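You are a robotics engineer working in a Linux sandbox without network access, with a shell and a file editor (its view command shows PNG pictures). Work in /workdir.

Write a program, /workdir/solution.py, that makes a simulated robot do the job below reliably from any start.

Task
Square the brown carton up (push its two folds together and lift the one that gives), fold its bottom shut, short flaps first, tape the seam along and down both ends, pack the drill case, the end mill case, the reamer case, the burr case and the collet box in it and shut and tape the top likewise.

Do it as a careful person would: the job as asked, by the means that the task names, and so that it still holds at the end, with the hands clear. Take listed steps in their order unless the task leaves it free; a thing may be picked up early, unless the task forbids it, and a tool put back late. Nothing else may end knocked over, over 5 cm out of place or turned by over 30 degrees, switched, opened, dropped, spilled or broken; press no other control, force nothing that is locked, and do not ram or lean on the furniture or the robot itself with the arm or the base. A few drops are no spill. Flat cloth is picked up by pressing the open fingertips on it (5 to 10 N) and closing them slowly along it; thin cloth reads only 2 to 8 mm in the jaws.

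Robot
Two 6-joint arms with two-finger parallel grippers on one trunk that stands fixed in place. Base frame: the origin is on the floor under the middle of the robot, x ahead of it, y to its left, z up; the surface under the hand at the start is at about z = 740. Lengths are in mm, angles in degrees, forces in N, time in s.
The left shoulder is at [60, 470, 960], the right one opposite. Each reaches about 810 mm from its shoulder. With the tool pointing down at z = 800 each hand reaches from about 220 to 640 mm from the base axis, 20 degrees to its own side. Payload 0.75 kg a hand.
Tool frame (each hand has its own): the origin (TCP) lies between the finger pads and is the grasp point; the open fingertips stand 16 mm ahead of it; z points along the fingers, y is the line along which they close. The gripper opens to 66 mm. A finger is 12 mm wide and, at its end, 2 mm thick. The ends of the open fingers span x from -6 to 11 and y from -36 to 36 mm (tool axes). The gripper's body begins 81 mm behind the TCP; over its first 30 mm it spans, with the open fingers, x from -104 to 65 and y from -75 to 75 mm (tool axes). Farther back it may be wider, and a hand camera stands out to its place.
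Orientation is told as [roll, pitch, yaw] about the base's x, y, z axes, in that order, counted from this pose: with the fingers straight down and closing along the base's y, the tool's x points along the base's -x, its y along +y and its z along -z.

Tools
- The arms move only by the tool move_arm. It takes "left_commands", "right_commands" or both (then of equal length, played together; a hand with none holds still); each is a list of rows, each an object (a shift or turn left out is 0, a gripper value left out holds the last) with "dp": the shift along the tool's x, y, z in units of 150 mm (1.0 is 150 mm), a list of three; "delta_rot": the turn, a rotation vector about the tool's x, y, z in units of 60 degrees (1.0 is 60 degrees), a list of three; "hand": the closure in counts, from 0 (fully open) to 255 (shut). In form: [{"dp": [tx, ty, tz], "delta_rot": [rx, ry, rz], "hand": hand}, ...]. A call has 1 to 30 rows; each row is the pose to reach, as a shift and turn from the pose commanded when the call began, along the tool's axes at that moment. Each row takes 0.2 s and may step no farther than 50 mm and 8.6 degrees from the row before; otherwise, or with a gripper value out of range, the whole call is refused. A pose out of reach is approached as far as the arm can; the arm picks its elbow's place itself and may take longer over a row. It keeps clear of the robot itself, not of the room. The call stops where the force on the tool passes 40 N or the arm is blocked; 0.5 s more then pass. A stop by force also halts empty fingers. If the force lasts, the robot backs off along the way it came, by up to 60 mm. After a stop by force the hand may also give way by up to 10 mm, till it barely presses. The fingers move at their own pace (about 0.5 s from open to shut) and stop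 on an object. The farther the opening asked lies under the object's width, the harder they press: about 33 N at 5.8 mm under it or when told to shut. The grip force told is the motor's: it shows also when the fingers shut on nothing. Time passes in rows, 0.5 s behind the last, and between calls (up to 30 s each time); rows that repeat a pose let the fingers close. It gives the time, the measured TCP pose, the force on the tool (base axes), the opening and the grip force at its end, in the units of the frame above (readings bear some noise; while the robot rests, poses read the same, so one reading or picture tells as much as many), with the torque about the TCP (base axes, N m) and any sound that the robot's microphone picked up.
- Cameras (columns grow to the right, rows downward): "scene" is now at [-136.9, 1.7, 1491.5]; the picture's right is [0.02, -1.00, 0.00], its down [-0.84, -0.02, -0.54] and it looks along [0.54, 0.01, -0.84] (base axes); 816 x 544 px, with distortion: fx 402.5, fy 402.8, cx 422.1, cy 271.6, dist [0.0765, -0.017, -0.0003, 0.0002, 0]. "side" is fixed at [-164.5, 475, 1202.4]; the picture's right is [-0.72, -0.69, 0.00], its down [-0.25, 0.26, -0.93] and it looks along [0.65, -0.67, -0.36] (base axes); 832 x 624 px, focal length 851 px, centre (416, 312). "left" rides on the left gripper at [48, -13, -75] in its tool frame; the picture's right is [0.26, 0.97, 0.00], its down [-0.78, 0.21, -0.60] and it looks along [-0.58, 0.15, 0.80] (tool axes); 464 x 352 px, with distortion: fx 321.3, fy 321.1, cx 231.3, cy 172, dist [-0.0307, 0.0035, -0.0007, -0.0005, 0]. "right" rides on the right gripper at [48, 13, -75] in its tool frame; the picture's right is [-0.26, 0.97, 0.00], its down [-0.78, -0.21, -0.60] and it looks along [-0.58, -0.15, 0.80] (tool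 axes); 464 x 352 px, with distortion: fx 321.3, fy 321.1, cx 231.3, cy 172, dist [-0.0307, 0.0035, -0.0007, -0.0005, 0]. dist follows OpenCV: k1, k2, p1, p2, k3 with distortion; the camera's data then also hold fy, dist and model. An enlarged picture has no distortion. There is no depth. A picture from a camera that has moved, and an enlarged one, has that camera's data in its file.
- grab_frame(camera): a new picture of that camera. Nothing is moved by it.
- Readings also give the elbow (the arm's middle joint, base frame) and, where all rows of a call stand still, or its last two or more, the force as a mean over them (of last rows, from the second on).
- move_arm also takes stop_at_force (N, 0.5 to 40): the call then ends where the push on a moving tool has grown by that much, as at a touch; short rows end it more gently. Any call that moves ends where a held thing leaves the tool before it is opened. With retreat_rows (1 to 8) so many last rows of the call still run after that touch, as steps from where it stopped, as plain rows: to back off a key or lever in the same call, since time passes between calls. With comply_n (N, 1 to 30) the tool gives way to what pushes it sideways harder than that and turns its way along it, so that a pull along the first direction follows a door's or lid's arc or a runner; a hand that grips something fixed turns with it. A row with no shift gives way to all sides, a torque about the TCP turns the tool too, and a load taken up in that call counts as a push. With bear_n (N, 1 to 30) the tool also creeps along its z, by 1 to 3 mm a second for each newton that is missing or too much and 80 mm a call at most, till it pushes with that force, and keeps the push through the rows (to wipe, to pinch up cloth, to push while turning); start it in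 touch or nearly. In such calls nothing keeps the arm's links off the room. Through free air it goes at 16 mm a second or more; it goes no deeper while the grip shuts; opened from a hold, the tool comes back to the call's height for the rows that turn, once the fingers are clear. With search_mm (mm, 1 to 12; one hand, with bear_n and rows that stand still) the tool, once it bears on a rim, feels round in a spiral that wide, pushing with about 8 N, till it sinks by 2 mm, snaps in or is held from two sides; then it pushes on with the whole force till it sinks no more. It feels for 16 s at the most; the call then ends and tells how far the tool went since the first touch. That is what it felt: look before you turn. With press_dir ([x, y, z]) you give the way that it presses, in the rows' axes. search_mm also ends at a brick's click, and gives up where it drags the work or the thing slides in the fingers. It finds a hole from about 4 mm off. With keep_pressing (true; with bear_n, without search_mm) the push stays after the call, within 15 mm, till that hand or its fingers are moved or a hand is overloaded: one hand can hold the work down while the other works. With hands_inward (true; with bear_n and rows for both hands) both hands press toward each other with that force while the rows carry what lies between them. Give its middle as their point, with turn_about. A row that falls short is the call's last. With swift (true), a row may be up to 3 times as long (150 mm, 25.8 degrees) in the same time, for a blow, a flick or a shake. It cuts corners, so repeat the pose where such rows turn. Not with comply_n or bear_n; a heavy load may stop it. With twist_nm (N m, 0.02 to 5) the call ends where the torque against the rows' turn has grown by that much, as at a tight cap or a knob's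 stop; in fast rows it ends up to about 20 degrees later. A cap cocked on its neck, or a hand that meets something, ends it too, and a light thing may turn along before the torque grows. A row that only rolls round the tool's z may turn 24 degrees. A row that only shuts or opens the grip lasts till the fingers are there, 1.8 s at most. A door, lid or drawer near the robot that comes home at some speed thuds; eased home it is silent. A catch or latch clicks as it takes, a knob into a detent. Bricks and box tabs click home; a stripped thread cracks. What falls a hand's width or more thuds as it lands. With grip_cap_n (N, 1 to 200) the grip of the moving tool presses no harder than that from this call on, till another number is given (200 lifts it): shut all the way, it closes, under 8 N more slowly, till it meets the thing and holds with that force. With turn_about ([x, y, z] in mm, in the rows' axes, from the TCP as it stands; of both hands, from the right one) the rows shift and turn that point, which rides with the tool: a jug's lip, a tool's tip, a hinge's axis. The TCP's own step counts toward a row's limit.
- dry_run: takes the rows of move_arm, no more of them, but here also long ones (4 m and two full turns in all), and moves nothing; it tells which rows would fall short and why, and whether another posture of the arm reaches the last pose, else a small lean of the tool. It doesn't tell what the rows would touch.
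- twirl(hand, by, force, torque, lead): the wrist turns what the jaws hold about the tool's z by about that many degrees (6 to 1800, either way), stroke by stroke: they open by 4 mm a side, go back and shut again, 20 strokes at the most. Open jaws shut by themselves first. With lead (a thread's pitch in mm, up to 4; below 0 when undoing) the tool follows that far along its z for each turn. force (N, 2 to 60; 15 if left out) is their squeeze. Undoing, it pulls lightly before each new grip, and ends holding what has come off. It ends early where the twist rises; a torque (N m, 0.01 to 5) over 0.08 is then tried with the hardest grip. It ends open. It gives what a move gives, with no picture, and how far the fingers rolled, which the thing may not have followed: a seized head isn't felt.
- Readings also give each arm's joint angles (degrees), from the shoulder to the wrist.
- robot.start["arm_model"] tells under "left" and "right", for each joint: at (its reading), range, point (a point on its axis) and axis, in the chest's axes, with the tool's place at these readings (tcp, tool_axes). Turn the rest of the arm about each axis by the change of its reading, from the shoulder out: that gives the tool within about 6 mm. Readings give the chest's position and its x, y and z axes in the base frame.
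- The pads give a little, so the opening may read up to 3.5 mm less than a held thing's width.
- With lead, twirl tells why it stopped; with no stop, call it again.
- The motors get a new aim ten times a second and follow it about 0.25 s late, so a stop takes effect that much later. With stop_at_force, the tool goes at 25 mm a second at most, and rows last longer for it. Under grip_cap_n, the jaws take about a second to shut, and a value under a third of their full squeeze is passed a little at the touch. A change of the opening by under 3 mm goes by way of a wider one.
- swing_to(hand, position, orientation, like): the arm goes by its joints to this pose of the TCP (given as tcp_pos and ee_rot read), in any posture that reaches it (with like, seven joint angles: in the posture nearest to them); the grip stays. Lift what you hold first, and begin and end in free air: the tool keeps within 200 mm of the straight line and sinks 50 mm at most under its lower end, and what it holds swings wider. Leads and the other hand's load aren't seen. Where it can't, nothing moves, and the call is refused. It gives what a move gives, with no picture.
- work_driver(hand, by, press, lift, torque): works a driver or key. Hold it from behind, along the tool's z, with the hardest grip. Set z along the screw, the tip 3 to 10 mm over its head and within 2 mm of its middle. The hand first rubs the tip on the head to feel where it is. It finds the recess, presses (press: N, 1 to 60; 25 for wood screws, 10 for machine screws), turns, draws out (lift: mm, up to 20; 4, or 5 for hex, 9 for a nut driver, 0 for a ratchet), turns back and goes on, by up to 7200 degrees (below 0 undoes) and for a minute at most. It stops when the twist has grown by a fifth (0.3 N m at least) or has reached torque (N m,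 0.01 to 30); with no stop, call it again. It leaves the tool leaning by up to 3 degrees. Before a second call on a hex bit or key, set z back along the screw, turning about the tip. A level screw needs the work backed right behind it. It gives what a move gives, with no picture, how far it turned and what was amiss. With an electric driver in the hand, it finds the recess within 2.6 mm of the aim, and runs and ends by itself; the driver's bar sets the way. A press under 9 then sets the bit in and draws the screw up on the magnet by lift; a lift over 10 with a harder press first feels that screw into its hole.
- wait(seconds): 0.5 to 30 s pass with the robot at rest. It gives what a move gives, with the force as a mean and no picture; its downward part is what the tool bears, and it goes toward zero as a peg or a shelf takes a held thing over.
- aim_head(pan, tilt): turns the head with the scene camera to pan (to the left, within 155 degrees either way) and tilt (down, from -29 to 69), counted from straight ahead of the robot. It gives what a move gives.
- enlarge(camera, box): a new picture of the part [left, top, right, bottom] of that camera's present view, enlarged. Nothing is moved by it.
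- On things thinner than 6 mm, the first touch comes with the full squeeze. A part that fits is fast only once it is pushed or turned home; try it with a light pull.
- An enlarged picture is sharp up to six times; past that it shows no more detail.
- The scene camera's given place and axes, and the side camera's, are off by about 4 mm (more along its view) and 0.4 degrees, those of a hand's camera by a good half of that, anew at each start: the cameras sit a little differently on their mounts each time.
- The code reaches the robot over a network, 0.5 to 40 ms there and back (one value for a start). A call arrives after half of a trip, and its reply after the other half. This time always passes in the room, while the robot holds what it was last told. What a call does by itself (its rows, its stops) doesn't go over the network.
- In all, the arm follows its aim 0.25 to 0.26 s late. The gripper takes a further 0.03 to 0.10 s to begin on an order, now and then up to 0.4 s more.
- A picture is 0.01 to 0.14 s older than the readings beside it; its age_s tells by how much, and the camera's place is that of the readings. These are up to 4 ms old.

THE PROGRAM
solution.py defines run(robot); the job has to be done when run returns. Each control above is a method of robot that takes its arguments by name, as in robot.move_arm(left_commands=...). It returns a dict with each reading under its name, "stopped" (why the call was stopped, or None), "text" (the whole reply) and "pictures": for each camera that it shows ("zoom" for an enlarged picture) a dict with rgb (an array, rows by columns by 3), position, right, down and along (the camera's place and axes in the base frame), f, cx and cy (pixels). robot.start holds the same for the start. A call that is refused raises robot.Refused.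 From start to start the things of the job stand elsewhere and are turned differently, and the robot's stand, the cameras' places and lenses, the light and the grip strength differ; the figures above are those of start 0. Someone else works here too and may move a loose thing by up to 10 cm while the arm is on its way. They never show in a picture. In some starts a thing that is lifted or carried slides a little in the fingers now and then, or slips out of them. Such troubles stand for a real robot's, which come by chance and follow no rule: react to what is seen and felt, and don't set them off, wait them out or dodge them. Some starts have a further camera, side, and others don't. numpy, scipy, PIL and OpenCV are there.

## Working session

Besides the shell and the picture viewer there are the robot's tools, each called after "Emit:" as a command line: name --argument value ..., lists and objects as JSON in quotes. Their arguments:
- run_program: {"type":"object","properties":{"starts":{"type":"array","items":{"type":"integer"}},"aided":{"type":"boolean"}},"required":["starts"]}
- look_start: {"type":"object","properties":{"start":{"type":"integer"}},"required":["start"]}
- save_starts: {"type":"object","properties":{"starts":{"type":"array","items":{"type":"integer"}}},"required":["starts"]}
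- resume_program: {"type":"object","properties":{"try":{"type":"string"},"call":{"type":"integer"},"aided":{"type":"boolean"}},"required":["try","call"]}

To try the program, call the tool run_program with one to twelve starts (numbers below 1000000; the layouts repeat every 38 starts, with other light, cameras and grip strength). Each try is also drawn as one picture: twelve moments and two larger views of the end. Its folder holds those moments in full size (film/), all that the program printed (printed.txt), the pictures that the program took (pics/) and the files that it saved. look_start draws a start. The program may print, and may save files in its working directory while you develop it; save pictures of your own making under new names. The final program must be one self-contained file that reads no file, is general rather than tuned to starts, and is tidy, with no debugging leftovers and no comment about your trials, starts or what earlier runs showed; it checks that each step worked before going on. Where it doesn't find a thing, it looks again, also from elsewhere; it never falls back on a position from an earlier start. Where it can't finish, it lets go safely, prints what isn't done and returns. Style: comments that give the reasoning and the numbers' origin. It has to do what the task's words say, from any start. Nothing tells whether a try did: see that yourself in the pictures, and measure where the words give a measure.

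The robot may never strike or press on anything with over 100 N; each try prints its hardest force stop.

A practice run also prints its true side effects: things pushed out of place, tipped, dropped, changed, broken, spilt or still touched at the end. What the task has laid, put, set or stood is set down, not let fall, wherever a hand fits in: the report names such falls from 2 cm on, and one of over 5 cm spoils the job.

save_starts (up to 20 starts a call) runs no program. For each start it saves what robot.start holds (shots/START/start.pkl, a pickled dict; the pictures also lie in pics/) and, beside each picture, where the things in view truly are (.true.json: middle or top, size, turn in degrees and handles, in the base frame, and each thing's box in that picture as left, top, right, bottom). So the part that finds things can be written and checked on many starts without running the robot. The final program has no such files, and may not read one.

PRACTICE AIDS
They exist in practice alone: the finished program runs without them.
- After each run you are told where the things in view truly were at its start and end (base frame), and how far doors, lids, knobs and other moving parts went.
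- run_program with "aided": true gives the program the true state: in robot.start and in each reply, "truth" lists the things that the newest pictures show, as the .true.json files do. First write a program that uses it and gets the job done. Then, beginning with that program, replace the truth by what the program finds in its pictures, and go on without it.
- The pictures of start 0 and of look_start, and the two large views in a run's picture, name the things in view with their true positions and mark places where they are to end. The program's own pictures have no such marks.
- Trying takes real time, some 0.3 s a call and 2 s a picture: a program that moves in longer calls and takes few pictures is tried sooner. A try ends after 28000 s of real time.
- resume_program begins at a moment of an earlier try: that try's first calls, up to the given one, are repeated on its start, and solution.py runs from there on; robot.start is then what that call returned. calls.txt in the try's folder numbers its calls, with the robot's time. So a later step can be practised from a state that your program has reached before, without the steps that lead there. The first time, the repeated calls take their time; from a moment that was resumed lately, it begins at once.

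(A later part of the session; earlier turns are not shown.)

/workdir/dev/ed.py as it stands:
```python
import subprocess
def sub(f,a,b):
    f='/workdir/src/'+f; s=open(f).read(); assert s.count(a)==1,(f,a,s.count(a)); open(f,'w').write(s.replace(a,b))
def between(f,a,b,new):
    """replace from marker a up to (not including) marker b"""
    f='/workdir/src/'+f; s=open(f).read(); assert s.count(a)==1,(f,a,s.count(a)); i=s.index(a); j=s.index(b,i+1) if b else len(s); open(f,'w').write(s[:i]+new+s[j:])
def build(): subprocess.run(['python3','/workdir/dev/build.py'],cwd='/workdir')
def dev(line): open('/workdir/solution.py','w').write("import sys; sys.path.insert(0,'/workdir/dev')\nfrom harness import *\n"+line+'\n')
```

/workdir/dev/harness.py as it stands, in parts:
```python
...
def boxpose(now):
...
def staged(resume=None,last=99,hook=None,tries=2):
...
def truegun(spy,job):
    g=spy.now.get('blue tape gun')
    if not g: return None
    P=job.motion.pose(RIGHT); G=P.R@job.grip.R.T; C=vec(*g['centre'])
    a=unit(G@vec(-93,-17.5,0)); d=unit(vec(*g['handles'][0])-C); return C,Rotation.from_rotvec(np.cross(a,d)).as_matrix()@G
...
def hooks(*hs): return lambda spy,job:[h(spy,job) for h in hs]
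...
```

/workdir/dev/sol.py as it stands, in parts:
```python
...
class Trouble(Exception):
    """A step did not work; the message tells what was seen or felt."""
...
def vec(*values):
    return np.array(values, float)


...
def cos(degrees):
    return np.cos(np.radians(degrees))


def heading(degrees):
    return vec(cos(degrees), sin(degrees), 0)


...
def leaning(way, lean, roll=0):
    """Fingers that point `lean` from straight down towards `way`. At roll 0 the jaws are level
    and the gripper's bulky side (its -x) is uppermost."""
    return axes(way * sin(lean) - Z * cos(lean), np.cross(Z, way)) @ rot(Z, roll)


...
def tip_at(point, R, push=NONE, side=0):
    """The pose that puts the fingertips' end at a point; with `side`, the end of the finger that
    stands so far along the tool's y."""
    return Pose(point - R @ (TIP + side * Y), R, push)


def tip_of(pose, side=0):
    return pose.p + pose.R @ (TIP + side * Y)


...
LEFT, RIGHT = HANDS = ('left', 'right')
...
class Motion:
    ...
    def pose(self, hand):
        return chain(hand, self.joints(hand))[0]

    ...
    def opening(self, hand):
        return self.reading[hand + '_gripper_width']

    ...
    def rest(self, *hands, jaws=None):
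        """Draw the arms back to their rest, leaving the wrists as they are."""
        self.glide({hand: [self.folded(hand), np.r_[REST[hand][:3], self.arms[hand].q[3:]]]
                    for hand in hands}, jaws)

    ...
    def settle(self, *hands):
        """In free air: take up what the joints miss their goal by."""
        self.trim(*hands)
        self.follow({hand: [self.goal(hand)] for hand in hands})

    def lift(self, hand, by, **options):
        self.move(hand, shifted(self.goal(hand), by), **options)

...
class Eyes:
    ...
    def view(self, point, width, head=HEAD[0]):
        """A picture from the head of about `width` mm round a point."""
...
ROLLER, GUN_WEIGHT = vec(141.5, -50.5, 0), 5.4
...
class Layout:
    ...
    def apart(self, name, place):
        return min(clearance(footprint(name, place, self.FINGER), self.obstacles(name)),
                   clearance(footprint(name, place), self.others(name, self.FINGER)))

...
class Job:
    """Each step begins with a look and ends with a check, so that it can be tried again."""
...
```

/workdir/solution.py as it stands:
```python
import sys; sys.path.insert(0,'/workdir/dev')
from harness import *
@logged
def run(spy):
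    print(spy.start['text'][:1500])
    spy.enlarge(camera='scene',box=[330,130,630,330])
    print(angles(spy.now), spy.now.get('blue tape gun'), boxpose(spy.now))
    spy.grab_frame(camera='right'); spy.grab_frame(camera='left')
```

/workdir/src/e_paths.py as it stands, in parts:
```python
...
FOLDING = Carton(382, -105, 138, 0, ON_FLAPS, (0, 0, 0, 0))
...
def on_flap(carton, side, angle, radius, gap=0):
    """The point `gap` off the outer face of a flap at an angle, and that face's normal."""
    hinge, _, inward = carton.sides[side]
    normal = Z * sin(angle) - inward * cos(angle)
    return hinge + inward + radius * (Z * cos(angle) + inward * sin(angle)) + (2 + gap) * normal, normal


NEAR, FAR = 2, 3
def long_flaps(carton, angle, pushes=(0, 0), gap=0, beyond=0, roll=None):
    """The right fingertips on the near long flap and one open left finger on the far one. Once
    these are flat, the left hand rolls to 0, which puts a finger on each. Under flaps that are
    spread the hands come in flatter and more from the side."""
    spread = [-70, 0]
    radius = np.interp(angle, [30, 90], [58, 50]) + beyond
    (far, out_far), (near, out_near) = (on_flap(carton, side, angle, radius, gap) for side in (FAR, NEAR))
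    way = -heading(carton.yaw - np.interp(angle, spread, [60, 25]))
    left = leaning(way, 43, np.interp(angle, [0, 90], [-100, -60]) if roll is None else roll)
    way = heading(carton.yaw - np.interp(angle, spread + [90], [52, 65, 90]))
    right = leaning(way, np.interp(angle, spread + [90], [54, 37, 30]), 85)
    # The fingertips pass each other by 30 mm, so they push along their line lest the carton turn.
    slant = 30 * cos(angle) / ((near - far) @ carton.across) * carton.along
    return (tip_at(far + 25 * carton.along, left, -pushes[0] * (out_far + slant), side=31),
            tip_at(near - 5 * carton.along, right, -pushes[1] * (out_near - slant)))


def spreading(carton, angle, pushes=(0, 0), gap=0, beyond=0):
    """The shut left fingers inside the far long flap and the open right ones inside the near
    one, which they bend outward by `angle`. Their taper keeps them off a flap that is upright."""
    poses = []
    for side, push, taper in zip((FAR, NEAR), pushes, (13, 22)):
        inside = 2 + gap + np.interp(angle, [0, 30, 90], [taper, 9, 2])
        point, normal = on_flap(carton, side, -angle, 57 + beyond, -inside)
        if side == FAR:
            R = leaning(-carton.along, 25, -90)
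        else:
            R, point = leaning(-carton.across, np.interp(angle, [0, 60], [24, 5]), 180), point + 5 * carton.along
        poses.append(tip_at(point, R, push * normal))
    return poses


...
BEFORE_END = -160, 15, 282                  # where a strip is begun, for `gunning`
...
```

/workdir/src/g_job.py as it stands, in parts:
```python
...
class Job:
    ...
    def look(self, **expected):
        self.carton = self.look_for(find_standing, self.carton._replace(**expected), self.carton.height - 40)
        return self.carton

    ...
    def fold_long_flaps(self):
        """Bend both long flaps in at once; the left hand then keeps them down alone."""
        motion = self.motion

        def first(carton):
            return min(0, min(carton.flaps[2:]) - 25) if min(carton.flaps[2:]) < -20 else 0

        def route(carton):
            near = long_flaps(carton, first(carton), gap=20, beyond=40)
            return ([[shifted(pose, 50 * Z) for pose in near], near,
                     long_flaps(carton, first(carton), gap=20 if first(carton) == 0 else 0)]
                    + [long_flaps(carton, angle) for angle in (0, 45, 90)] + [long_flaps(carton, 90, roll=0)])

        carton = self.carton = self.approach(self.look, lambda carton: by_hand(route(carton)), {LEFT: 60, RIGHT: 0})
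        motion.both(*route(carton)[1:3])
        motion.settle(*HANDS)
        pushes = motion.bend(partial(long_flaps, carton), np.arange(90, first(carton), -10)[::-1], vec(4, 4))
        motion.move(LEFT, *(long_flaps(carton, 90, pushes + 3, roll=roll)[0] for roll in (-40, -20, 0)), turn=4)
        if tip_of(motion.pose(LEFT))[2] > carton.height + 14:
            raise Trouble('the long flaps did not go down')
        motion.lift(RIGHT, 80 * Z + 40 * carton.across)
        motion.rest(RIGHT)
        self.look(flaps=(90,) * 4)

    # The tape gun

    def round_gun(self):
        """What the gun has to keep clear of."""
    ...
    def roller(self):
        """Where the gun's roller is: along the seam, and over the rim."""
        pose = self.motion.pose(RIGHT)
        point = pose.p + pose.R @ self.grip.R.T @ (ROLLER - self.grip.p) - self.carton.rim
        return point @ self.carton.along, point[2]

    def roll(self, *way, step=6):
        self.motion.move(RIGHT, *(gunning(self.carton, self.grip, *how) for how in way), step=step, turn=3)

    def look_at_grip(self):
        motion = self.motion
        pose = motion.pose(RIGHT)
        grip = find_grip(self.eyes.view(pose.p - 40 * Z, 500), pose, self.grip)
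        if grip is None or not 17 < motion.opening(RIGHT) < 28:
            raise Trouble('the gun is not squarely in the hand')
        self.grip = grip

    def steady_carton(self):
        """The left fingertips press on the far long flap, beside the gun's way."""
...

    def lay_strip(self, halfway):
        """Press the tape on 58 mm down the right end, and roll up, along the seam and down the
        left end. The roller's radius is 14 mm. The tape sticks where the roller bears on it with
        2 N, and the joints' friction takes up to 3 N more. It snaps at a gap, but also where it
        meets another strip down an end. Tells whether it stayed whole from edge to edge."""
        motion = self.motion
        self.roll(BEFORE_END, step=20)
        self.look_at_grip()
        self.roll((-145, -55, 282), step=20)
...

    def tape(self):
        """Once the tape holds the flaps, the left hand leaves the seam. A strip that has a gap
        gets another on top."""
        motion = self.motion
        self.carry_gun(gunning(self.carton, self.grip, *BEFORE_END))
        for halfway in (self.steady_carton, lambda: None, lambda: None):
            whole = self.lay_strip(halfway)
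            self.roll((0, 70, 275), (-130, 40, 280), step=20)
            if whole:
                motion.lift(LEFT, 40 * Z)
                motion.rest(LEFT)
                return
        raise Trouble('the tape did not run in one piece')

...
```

View /workdir/view/s.png

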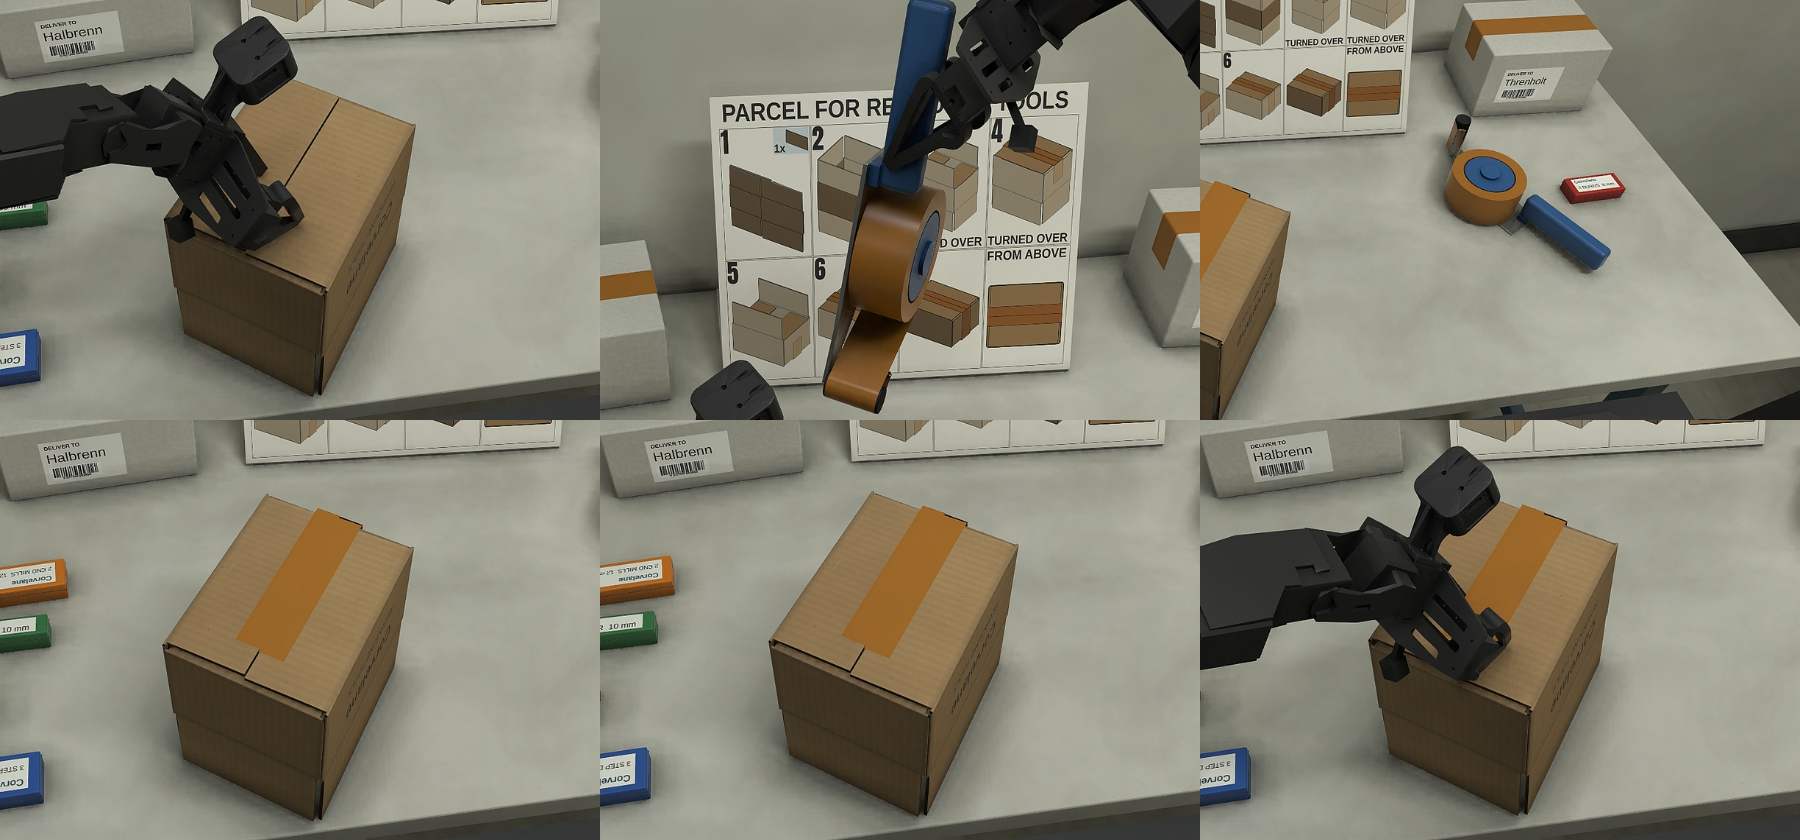

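```bash
cd /workdir/dev; python3 - <<'EOF'
from ed import *
between('g_job.py','    def lay_strip(self, halfway):','    def tape(self):','''    def roll_up(self):
        """Press the tape on 58 mm down the right end, and roll up and over the edge. Wrist and jaws
        have 20 mm of play at the roller, and the handle may have slid in them, so each push is
        counted from where the roller is felt to bear. The tape sticks from about 4 N on."""
        self.roll(BEFORE_END, step=20)
        self.look_at_grip()
        self.roll((-145, -55, 282), step=20)
        self.motion.settle(RIGHT)
        self.roll((-135, -58, 282), (-116, -58, 282), (-116, -58, 282, (7, 0)))
        wall = self.roller()[0]
        self.roll((wall, -58, 282, (6, 0)), (wall, -30, 282, (6, 2)))
        self.motion.heard = ''
        self.roll((wall, -16, 282, (6, 2)), step=3)
        wall = self.roller()[0]
        for level in range(-13, 40, 3):
            self.roll((wall, level, 282, (5, 1)))
            if self.roller()[0] > wall + 12:
                break
        along, level = self.roller()
        self.roll((along, level, 280, (3, -7)), step=3)
        self.roll((-20, self.roller()[1], 276, (3, -7)))
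        if self.roller()[0] < -40:
            raise Trouble('the roller did not get over the first edge')

    def roll_down(self):
        """Tilt the gun, feel for the far edge, and roll down the left end. The roller, of radius
        14 mm, would climb back unless it is wholly over the edge before it bears on the end. The
        tape snaps at a gap of 40 mm, but also, harmlessly, where it meets another strip down an
        end. Tells whether it stayed whole from edge to edge."""
        for along, tilt in ((20, 262), (40, 240), (55, 222), (65, 208)):
            self.roll((along, self.roller()[1], tilt, (3, -7)))
        level = self.roller()[1]
        for along in range(69, 140, 4):
            self.roll((along, level + 3, 208, (3, -8)))
            if self.roller()[1] < level - 8:
                break
        else:
            raise Trouble('the roller did not drop over the far edge')
        for down in range(1, 30, 4):
            if self.roller()[1] < level - 16:
                break
            self.roll((along, level - down, 208, (3, -8)))
        for _ in range(2):
            self.roll((self.roller()[0], level - 18, 208, (-7, 0)), step=3)
        whole = 'snap' not in self.motion.heard
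        self.roll((self.roller()[0], level - 52, 208, (-7, -2)), step=3)
        return whole and self.roller()[1] < level - 30

    def cut_tape(self):
        """Tilted and drawn away, the gun cuts the tape. It then goes back over the carton."""
        along, height = self.roller()
        self.roll((along + 10, height, 222), (along + 45, height + 5, 250))
        self.roll((150, 60, 255), (0, 70, 275), (-130, 40, 280), step=20)

''')
sub('g_job.py','''        for halfway in (self.steady_carton, lambda: None, lambda: None):
            whole = self.lay_strip(halfway)
            self.roll((0, 70, 275), (-130, 40, 280), step=20)
''','''        for strip in range(3):
            self.roll_up()
            if strip == 0:
                self.steady_carton()
            whole = self.roll_down()
            self.cut_tape()
''')
sub('g_job.py','''        if tip_of(motion.pose(LEFT))[2] > carton.height + 14:
            raise Trouble('the long flaps did not go down')
        motion.lift(RIGHT, 80 * Z + 40 * carton.across)
        motion.rest(RIGHT)
        self.look(flaps=(90,) * 4)
''','''        motion.lift(RIGHT, 80 * Z + 40 * carton.across)
        motion.rest(RIGHT)
        carton = self.look(flaps=(90,) * 4)
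        far, near = (tip_of(motion.pose(LEFT), side) - carton.rim for side in (31, -31))
        if far[2] + near[2] > 28 or min(-far @ carton.across, near @ carton.across) < 8:
            raise Trouble('the left fingers do not keep both long flaps down')
''')
between('e_paths.py','    spread = [-70, 0]\n    radius','def spreading','''    spread = [-70, 0]
    (far, out_far), (near, out_near) = (
        on_flap(carton, side, angle, np.interp(angle, [30, 90], [58, radius]) + beyond, gap)
        for side, radius in ((FAR, 46), (NEAR, 50)))
    way = -heading(carton.yaw - np.interp(angle, spread, [60, 25]))
    left = leaning(way, 43, np.interp(angle, [0, 90], [-100, -60]) if roll is None else roll)
    right = leaning(heading(carton.yaw - np.interp(angle, spread, [52, 65])), np.interp(angle, spread, [54, 37]), 85)
    # The fingertips pass each other by 30 to 40 mm, which keeps the hands 25 mm apart. They push
    # along their line, lest the carton turn.
    passing = np.interp(angle, [30, 90], [30, 40])
    slant = passing * cos(angle) / ((near - far) @ carton.across) * carton.along
    return (tip_at(far + 25 * carton.along, left, -pushes[0] * (out_far + slant), side=31),
            tip_at(near + (25 - passing) * carton.along, right, -pushes[1] * (out_near - slant)))


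''')
build()
EOF
sed -n 80,160p harness.py; python3 - <<'EOF'
from tv import *
c=FOLDING; l=long_flaps(c,90,roll=0)[0]
for s in (31,-31): p=tip_of(l,s)-c.rim; print(p@c.along,p@c.across,p[2])
EOF
```

```text
    roll=Job.roll
    def f(self,*way,**k):
        roll(self,*way,**k); c=self.carton; self.eyes.view(c.rim+way[-1][0]*c.along+60*Z,420); t=truegun(spy,job); F=lambda v:vec(v@c.along,v@c.across,v[2])
        A=' '.join(a for a in angles(spy.now).split() if 'f=' in a); b=boxpose(spy.now)
        print(f'[{spy.n}]',np.array(way[-1][:3],float),'read',np.array(self.roller()),'true',t and F(t[0]+t[1]@ROLLER-c.rim),'w',self.motion.opening(RIGHT),'box',b and F(b[0]-c.rim+48*Z))
    Job.roll=f

def griplog(spy,job):
    g=Motion.grip
    def f(self,jaws,**k):
        g(self,jaws,**k)
        if len(jaws)==2: peek(spy,job,'grip %s read %s'%(np.array(list(jaws.values())),[self.opening(h) for h in HANDS]))
    Motion.grip=f

class Enough(Exception): pass
def notes(spy,job,tries):
    """log sub-steps and troubles; give up after `tries` troubles in one step"""
    def wrapm(name):
        g=getattr(Job,name)
        if hasattr(g,'plain'): g=g.plain
        def f(self,*a):
            r=g(self,*a)
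            if name=='lay_strip': print(f'  [{spy.n}] strip whole',r)
            elif name=='pick': print(f'  [{spy.n}] picked',a[0],a[1],tuple(np.round(a[2])),self.layout.cases[a[0]],'true',spy.truth.get(a[0],{}).get('centre'),'w',self.motion.opening(a[1]),'sunk %.1f'%self.sunk[2])
            elif name=='start_fold': print(f'  [{spy.n}] fold gave',r,a[1])
            elif name=='look_at_grip': print(f'  [{spy.n}] grip',self.grip.p,'%.0f'%np.degrees(np.arctan2(self.grip.R[0,2],-self.grip.R[2,2])))
            else: self.eyes.view(self.carton.rim,500); print(f'  [{spy.n}] {name}',angles(spy.now)[2:])
            return r
        f.plain=g; setattr(Job,name,f)
    for n in ('fold_short_flaps','fold_long_flaps','lay_strip','pick','look_at_grip','start_fold'): wrapm(n)
    w=getattr(Job.withdraw,'plain',Job.withdraw); at=getattr(Job.attempt,'plain',Job.attempt); count=[0]
    def withdraw(self):
        report(spy,self,'TROUBLE') if self.eyes.white is not None else None
        count[0]+=1
        if count[0]>tries: raise Enough
        w(self)
    def attempt(self,words,step,*a):
        count[0]=0
        def traced(*a):
            try: step(*a)
            except Trouble:
                print('  at',' > '.join(f'{f.name}:{f.lineno}' for f in traceback.extract_tb(sys.exc_info()[2])[1:6])); raise
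        try: return at(self,words,traced,*a)
        except Enough: return False
    withdraw.plain=w; attempt.plain=at; Job.withdraw=withdraw; Job.attempt=attempt
def sqlog(spy,job):
    m=job.motion; follow=Motion.follow
    def f(self,paths,**k):
        if k.get('step',30)>10: return follow(self,paths,**k)
        for row in zip(*paths.values()):
            follow(self,{h:[p] for h,p in zip(paths,row)},**k); job.eyes.view(vec(*job.flat[:2],780),620); b=boxpose(spy.now); c=spy.now.get('brown carton',{})
            print(f'[{spy.n}] th',b and b[2],'front',c.get('centre'),c.get('yaw'),c.get('tilt'),'tips',*[tip_of(m.pose(h)) for h in HANDS],'lag',*[m.lag(h) for h in HANDS],'F',*[np.array(m.reading[h+'_ft_force']) for h in HANDS],'%.0f'%np.linalg.norm(m.goal(RIGHT).push[:3]))
    Motion.follow=f
def thlog(spy,job,limit=12):
    m=job.motion; follow=Motion.follow
    def f(self,paths,**k):
        if k.get('step',30)>limit: return follow(self,paths,**k)
        for row in zip(*paths.values()):
            follow(self,{h:[p] for h,p in zip(paths,row)},**k); job.eyes.view(vec(400,-130,820),620); b=boxpose(spy.now)
            if not b: print(f'[{spy.n}] none'); continue
            L=lambda p:(p-b[0])@b[1]
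            print(f'[{spy.n}] t={spy.clock:.0f} th',b[2],'mid',b[0],'up',b[1][:,1],'tips in box',*[L(tip_of(m.pose(h))) for h in HANDS],'lag',*[m.lag(h) for h in HANDS],'%.0f'%np.linalg.norm(m.goal(RIGHT).push[:3]))
    Motion.follow=f

def longlog(spy,job):
    g=Job.fold_long_flaps
    def f(self):
        old=Motion.follow; stepwise(spy,job,lambda k:True)
        try: g(self)
        finally: Motion.follow=old
    Job.fold_long_flaps=f
def hooks(*hs): return lambda spy,job:[h(spy,job) for h in hs]
def within(name,when=lambda k:k.get('step',30)<=8,stop=False):
    def hook(spy,job):
        g=getattr(Job,name)
        def f(self,*a):
            old=Motion.follow; stepwise(spy,job,when)
            try: g(self,*a)
            finally: Motion.follow=old
            if stop: report(spy,job,'STOP'); raise Enough
        setattr(Job,name,f)
24.999999999999975 -30.00000000000004 2.0
51.2023322279233 26.191082796272244 2.0
```

```bash
cd /workdir/dev; sed -i "s/if name=='lay_strip'/if name=='roll_down'/; s/'fold_long_flaps','lay_strip'/'fold_long_flaps','roll_down'/" harness.py; cat >> harness.py <<'EOF'

def gl2(spy,job):
    roll=getattr(Job.roll,'plain',Job.roll); last=[vec(0,0)]
    def f(self,*way,**k):
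        h=self.motion.heard; self.motion.heard=''; roll(self,*way,**k); hd=self.motion.heard; self.motion.heard=h+hd
        c=self.carton; w=way[-1]; r=np.array(self.roller()); F=lambda v:vec(v@c.along,v@c.across,v[2]); extra=''
        if len(w)>3 and np.linalg.norm(r-last[0])>9 and not (w[2]==208 and 70<r[0]<100 and abs(r[1]-last[0][1])<4):
            last[0]=r; self.eyes.view(c.rim+w[0]*c.along+40*Z,380); t=truegun(spy,job); b=boxpose(spy.now)
            extra=f"true {t and F(t[0]+t[1]@ROLLER-c.rim)} {t and round(np.degrees(np.arctan2(t[1][2,0],t[1][:,0]@c.along))%360)} box {b and F(b[0]-c.rim+48*Z)[:2]}"
        print(f'    [{spy.n}] roll',np.array([*w[:3],*(w[3] if len(w)>3 else ())],float).round().astype(int),'read',r,extra,'w',self.motion.opening(RIGHT),hd.replace('heard:',''))
    f.plain=roll; Job.roll=f
EOF
cat m.sh l.sh; python3 - <<'EOF'
from ed import *
dev("run=staged(None,99,hooks(gl2),2)")
EOF
```

```text
#!/bin/bash
# m.sh RUN [cols]: only what is unusual
/workdir/dev/l.sh $1 400 | sed -E 's/np\.(float|int)64//g; s/ heard .*//; s/; the commanded pose.*//; s/ \(the readings.*//' | grep -vE '^ +\[[0-9]+\] (picked|fold gave True|strip whole True|NOTE heard: snap None)' | grep -vE '^== \[[0-9]+\] (0|2|3|5|6|7|8|9|10) ' | cut -c1-${2:-190}
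#!/bin/bash
# l.sh RUN: short logs
for d in /workdir/runs/$1*; do echo "#### $(basename $d)"; cut -c1-${2:-190} $d/log.txt | awk '/^== .*(TROUBLE|FAILED)/{k=2;print;next} /^==/{k=0;printf "%s\n",$0;next} /^    /{if(k>0||ALL){print;k--};next} {print}' ALL=$3; done
```

Emit:
run_program --starts '[101,102,105,106]' --aided true

```text
start 101: the program ran to its end; ended at 1369 s after 697 calls; force stops 0; side effects: none; picture: runs/100_start101/film.png
truly, at the start (base frame, mm): brown carton middle [410.0, -272.0, 742.0], turned -63.0 degrees; drill case middle [365.0, -93.0, 751.0], turned 2.0 degrees; brown carton inside top [373.0, -291.0, 818.0], turned -63.0 degrees; end mill case middle [362.0, 71.0, 752.0], turned 120.0 degrees; reamer case middle [638.0, -217.0, 753.0], turned 80.0 degrees; burr case middle [477.0, -64.0, 750.0], turned -117.0 degrees; collet box middle [502.0, 147.0, 764.0], turned 133.0 degrees; brown carton back bottom flap middle [401.0, -444.0, 751.0], turned to 0.0 degrees (shut 90.0, open 0.0); brown carton right bottom flap middle [415.0, -465.0, 744.0], turned to -0.0 degrees (shut 90.0, open 0.0); brown carton back wall middle [478.0, -406.0, 751.0], turned to 178.0 degrees (shut 90.0, open 0.0); brown carton right wall middle [489.0, -428.0, 744.0], turned to 2.0 degrees (shut 90.0, open 0.0); brown carton front bottom flap middle [333.0, -310.0, 742.0], turned to 0.0 degrees (shut 90.0, open 0.0); brown carton left bottom flap middle [325.0, -286.0, 748.0], turned to 0.0 degrees (shut 90.0, open 0.0); brown carton back top flap middle [555.0, -367.0, 751.0], turned to 0.0 degrees (shut 90.0, open 0.0); brown carton left wall middle [399.0, -249.0, 748.0], turned to 2.0 degrees (shut 90.0, open 0.0);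 brown carton right top flap middle [563.0, -391.0, 744.0], turned to -0.0 degrees (shut 90.0, open 0.0)
truly, at the end (base frame, mm): brown carton middle [435.0, -43.0, 790.0], turned -42.0 degrees; drill case middle [437.0, -129.0, 758.0], turned -132.0 degrees; brown carton inside top [384.0, -100.0, 748.0], turned -42.0 degrees; end mill case middle [349.0, -55.0, 759.0], turned 48.0 degrees; reamer case middle [388.0, -104.0, 756.0], turned -130.0 degrees; burr case middle [369.0, -122.0, 779.0], turned 50.0 degrees; collet box middle [413.0, -65.0, 793.0], turned -40.0 degrees; brown carton right top flap middle [432.0, -144.0, 834.0], turned to 90.0 degrees (shut 90.0, open 0.0); brown carton back top flap middle [360.0, -130.0, 838.0], turned to 90.1 degrees (shut 90.0, open 0.0); brown carton right wall middle [460.0, -169.0, 790.0], turned to 89.2 degrees (shut 90.0, open 0.0); brown carton back wall middle [334.0, -159.0, 790.0], turned to 90.8 degrees (shut 90.0, open 0.0)
truly, parts that move: brown carton back bottom flap turns from 90 (shut) to 0 (open) degrees: 0 at the start, -1.5 to 90.5 on the way, 90 at the end; brown carton right bottom flap turns from 90 (shut) to 0 (open) degrees: -0 at the start, -0 to 162.7 on the way, 89.7 at the end; brown carton back wall turns from 90 (shut) to 0 (open) degrees: 178 at the start, 82 to 178 on the way, 90.8 at the end; brown carton right wall turns from 90 (shut) to 0 (open) degrees: 2 at the start, 2 to 98 on the way, 89.2 at the end; brown carton front bottom flap turns from 90 (shut) to 0 (open) degrees: 0 at the start, -0.1 to 90.5 on the way, 90 at the end; brown carton left bottom flap turns from 90 (shut) to 0 (open) degrees: 0 at the start, 0 to 162.2 on the way, 89.7 at the end; brown carton back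 top flap turns from 90 (shut) to 0 (open) degrees: 0 at the start, -120 to 90.3 on the way, 90.1 at the end; brown carton left wall turns from 90 (shut) to 0 (open) degrees: 2 at the start, 2 to 98 on the way, 89.2 at the end

start 102: the program ran to its end; ended at 1261 s after 805 calls; force stops 0; side effects: pk carton back bottom is still touched; pk gun is still touched; picture: runs/100_start102/film.png
truly, at the start (base frame, mm): brown carton middle [468.0, -145.0, 742.0], turned -90.0 degrees; drill case middle [639.0, 294.0, 751.0], turned -131.0 degrees; brown carton inside top [426.0, -145.0, 818.0], turned -90.0 degrees; end mill case middle [322.0, 185.0, 752.0], turned 55.0 degrees; reamer case middle [502.0, 189.0, 753.0], turned 175.0 degrees; burr case middle [587.0, 71.0, 750.0], turned 131.0 degrees; collet box middle [451.0, 97.0, 764.0], turned -91.0 degrees; brown carton left bottom flap middle [386.0, -119.0, 748.0], turned to 0.0 degrees (shut 90.0, open 0.0); brown carton front bottom flap middle [382.0, -145.0, 742.0], turned to 0.0 degrees (shut 90.0, open 0.0); brown carton left wall middle [468.0, -120.0, 748.0], turned to 2.0 degrees (shut 90.0, open 0.0); brown carton back bottom flap middle [381.0, -294.0, 751.0], turned to 0.0 degrees (shut 90.0, open 0.0); brown carton right bottom flap middle [384.0, -320.0, 744.0], turned to -0.0 degrees (shut 90.0, open 0.0); brown carton back wall middle [467.0, -295.0, 751.0], turned to 178.0 degrees (shut 90.0, open 0.0); brown carton left top flap middle [551.0, -120.0, 748.0], turned to 0.0 degrees (shut 90.0, open 0.0); brown carton right wall middle [467.0, -320.0, 744.0], turned to 2.0 degrees (shut 90.0, open 0.0); brown carton front top flap middle [554.0, -146.0,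 742.0], turned to 0.0 degrees (shut 90.0, open 0.0)
truly, at the end (base frame, mm): brown carton middle [340.0, -145.0, 864.0], turned -37.0 degrees; drill case middle [639.0, 294.0, 751.0], turned -131.0 degrees; brown carton inside top [386.0, -83.0, 906.0], turned -37.0 degrees; end mill case middle [322.0, 185.0, 752.0], turned 55.0 degrees; reamer case middle [502.0, 189.0, 753.0], turned 175.0 degrees; burr case middle [480.0, 313.0, 750.0], turned -91.0 degrees; collet box middle [560.0, 342.0, 764.0], turned 89.0 degrees; brown carton back bottom flap middle [411.0, -54.0, 912.0], turned to 90.4 degrees (shut 90.0, open 0.0); brown carton back wall middle [434.0, -23.0, 864.0], turned to 90.9 degrees (shut 90.0, open 0.0); brown carton left bottom flap middle [336.0, -46.0, 907.0], turned to 91.2 degrees (shut 90.0, open 0.0); brown carton right bottom flap middle [438.0, -122.0, 907.0], turned to 91.1 degrees (shut 90.0, open 0.0); blue tape gun middle [551.0, -214.0, 1085.0], turned 148.0 degrees; brown carton front bottom flap middle [363.0, -114.0, 912.0], turned to 90.0 degrees (shut 90.0, open 0.0); brown carton left wall middle [306.0, -23.0, 864.0], turned to 89.1 degrees (shut 90.0, open 0.0); brown carton right wall middle [468.0, -145.0, 864.0], turned to 89.1 degrees (shut 90.0, open 0.0); brown carton back top flap middle [434.0, -24.0, 778.0], turned to 0.6 degrees (shut 90.0, open 0.0)
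truly, parts that move: brown carton left bottom flap turns from 90 (shut) to 0 (open) degrees: 0 at the start, 0 to 161.9 on the way, 91.2 at the end; brown carton front bottom flap turns from 90 (shut) to 0 (open) degrees: 0 at the start, 0 to 90.4 on the way, 90 at the end; brown carton left wall turns from 90 (shut) to 0 (open) degrees: 2 at the start, 2 to 99.1 on the way, 89.1 at the end; brown carton back bottom flap turns from 90 (shut) to 0 (open) degrees: 0 at the start, -1.3 to 90.4 on the way, 90.4 at the end; brown carton right bottom flap turns from 90 (shut) to 0 (open) degrees: -0 at the start, -0 to 161.3 on the way, 91.1 at the end; brown carton back wall turns from 90 (shut) to 0 (open) degrees: 178 at the start, 80.9 to 178 on the way, 90.9 at the end; brown carton left top flap turns from 90 (shut) to 0 (open) degrees: 0 at the start, 0 to 0 on the way, 0 at the end; brown carton right wall turns from 90 (shut) to 0 (open) degrees: 2 at the start, 2 to 99.1 on the way, 89.1 at the end

start 105: the program ran to its end; ended at 1394 s after 727 calls; force stops 0; side effects: none; picture: runs/100_start105/film.png
truly, at the start (base frame, mm): brown carton middle [382.0, -247.0, 742.0], turned -58.0 degrees; drill case middle [355.0, -1.0, 751.0], turned -150.0 degrees; brown carton inside top [346.0, -269.0, 818.0], turned -58.0 degrees; end mill case middle [579.0, 192.0, 752.0], turned 93.0 degrees; reamer case middle [368.0, 128.0, 753.0], turned 159.0 degrees; burr case middle [661.0, -106.0, 750.0], turned -14.0 degrees; collet box middle [529.0, 42.0, 764.0], turned -144.0 degrees; brown carton back wall middle [461.0, -374.0, 751.0], turned to 178.0 degrees (shut 90.0, open 0.0); brown carton back top flap middle [534.0, -329.0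, 751.0], turned to 0.0 degrees (shut 90.0, open 0.0); brown carton right wall middle [474.0, -396.0, 744.0], turned to 2.0 degrees (shut 90.0, open 0.0); brown carton back bottom flap middle [388.0, -420.0, 751.0], turned to 0.0 degrees (shut 90.0, open 0.0); brown carton left wall middle [368.0, -226.0, 748.0], turned to 2.0 degrees (shut 90.0, open 0.0); brown carton right top flap middle [544.0, -352.0, 744.0], turned to -0.0 degrees (shut 90.0, open 0.0); brown carton front top flap middle [455.0, -201.0, 742.0], turned to 0.0 degrees (shut 90.0, open 0.0); brown carton left top flap middle [438.0, -182.0, 748.0], turned to 0.0 degrees (shut 90.0, open 0.0); brown carton right bottom flap middle [404.0, -439.0, 744.0], turned to -0.0 degrees (shut 90.0, open 0.0)
truly, at the end (base frame, mm): brown carton middle [438.0, -37.0, 790.0], turned -40.0 degrees; drill case middle [425.0, -132.0, 758.0], turned 49.0 degrees; brown carton inside top [388.0, -96.0, 748.0], turned -40.0 degrees; end mill case middle [340.0, -56.0, 759.0], turned -131.0 degrees; reamer case middle [382.0, -94.0, 756.0], turned -131.0 degrees; burr case middle [375.0, -128.0, 779.0], turned -130.0 degrees; collet box middle [411.0, -64.0, 802.0], turned 38.0 degrees; brown carton right top flap middle [436.0, -137.0, 834.0], turned to 90.0 degrees (shut 90.0, open 0.0); blue tape gun middle [540.0, -594.0, 769.0], turned 26.0 degrees; brown carton back top flap middle [362.0, -125.0, 838.0], turned to 90.1 degrees (shut 90.0, open 0.0); brown carton right wall middle [465.0, -162.0, 790.0], turned to 90.0 degrees (shut 90.0, open 0.0); brown carton back wall middle [338.0, -154.0, 790.0], turned to 90.0 degrees (shut 90.0, open 0.0)
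truly, parts that move: brown carton back wall turns from 90 (shut) to 0 (open) degrees: 178 at the start, 81.4 to 178 on the way, 90 at the end; brown carton back top flap turns from 90 (shut) to 0 (open) degrees: 0 at the start, -128.2 to 90.3 on the way, 90.1 at the end; brown carton right wall turns from 90 (shut) to 0 (open) degrees: 2 at the start, 2 to 98.6 on the way, 90 at the end; brown carton back bottom flap turns from 90 (shut) to 0 (open) degrees: 0 at the start, -1.5 to 90.6 on the way, 90 at the end; brown carton left wall turns from 90 (shut) to 0 (open) degrees: 2 at the start, 2 to 98.6 on the way, 90 at the end; brown carton right top flap turns from 90 (shut) to 0 (open) degrees: -0 at the start, -0 to 148 on the way, 90 at the end; brown carton front top flap turns from 90 (shut) to 0 (open) degrees: 0 at the start, -120.7 to 90.3 on the way, 90.3 at the end; brown carton left top flap turns from 90 (shut) to 0 (open) degrees: 0 at the start, 0 to 145.1 on the way, 90 at the end

start 106: the program ran to its end; ended at 1349 s after 653 calls; force stops 0; side effects: none; picture: runs/100_start106/film.png
truly, at the start (base frame, mm): brown carton middle [346.0, -267.0, 742.0], turned 1.0 degrees; drill case middle [545.0, 26.0, 751.0], turned 30.0 degrees; brown carton inside top [346.0, -309.0, 818.0], turned 1.0 degrees; end mill case middle [364.0, 46.0, 752.0], turned 153.0 degrees; reamer case middle [518.0, -73.0, 753.0], turned -15.0 degrees; burr case middle [362.0, 187.0, 750.0], turned 131.0 degrees; collet box middle [491.0, 140.0, 764.0], turned -107.0 degrees; brown carton back bottom flap middle [497.0, -352.0, 751.0], turned to 0.0 degrees (shut 90.0, open 0.0); brown carton front bottom flap middle [347.0, -354.0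, 742.0], turned to 0.0 degrees (shut 90.0, open 0.0); brown carton left bottom flap middle [322.0, -350.0, 748.0], turned to 0.0 degrees (shut 90.0, open 0.0); brown carton right bottom flap middle [522.0, -347.0, 744.0], turned to -0.0 degrees (shut 90.0, open 0.0); brown carton back wall middle [496.0, -265.0, 751.0], turned to 178.0 degrees (shut 90.0, open 0.0); brown carton left wall middle [321.0, -268.0, 748.0], turned to 2.0 degrees (shut 90.0, open 0.0); blue tape gun middle [463.0, -575.0, 769.0], turned -1.0 degrees; brown carton left top flap middle [319.0, -185.0, 748.0], turned to 0.0 degrees (shut 90.0, open 0.0); brown carton back top flap middle [494.0, -179.0, 751.0], turned to 0.0 degrees (shut 90.0, open 0.0)
truly, at the end (base frame, mm): brown carton middle [438.0, -44.0, 790.0], turned -43.0 degrees; drill case middle [432.0, -135.0, 758.0], turned 45.0 degrees; brown carton inside top [386.0, -100.0, 748.0], turned -43.0 degrees; end mill case middle [341.0, -61.0, 759.0], turned -130.0 degrees; reamer case middle [383.0, -99.0, 756.0], turned 47.0 degrees; burr case middle [366.0, -115.0, 779.0], turned 43.0 degrees; collet box middle [417.0, -66.0, 793.0], turned 44.0 degrees; blue tape gun middle [470.0, -567.0, 769.0], turned 0.0 degrees; brown carton right top flap middle [433.0, -146.0, 834.0], turned to 90.0 degrees (shut 90.0, open 0.0); brown carton back top flap middle [362.0, -132.0, 838.0], turned to 90.1 degrees (shut 90.0, open 0.0); brown carton right wall middle [462.0, -171.0, 790.0], turned to 88.3 degrees (shut 90.0, open 0.0); brown carton back wall middle [336.0, -159.0, 790.0], turned to 91.7 degrees (shut 90.0, open 0.0)
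truly, parts that move: brown carton back bottom flap turns from 90 (shut) to 0 (open) degrees: 0 at the start, -1.3 to 90.4 on the way, 90 at the end; brown carton front bottom flap turns from 90 (shut) to 0 (open) degrees: 0 at the start, -0.6 to 90.4 on the way, 90 at the end; brown carton left bottom flap turns from 90 (shut) to 0 (open) degrees: 0 at the start, 0 to 160.2 on the way, 89.7 at the end; brown carton right bottom flap turns from 90 (shut) to 0 (open) degrees: -0 at the start, -0 to 161 on the way, 89.7 at the end; brown carton back wall turns from 90 (shut) to 0 (open) degrees: 178 at the start, 82.2 to 178 on the way, 91.7 at the end; brown carton left wall turns from 90 (shut) to 0 (open) degrees: 2 at the start, 2 to 97.8 on the way, 88.3 at the end; brown carton left top flap turns from 90 (shut) to 0 (open) degrees: 0 at the start, 0 to 145.2 on the way, 90 at the end; brown carton back top flap turns from 90 (shut) to 0 (open) degrees: 0 at the start, -120.3 to 90.3 on the way, 90.1 at the end
```

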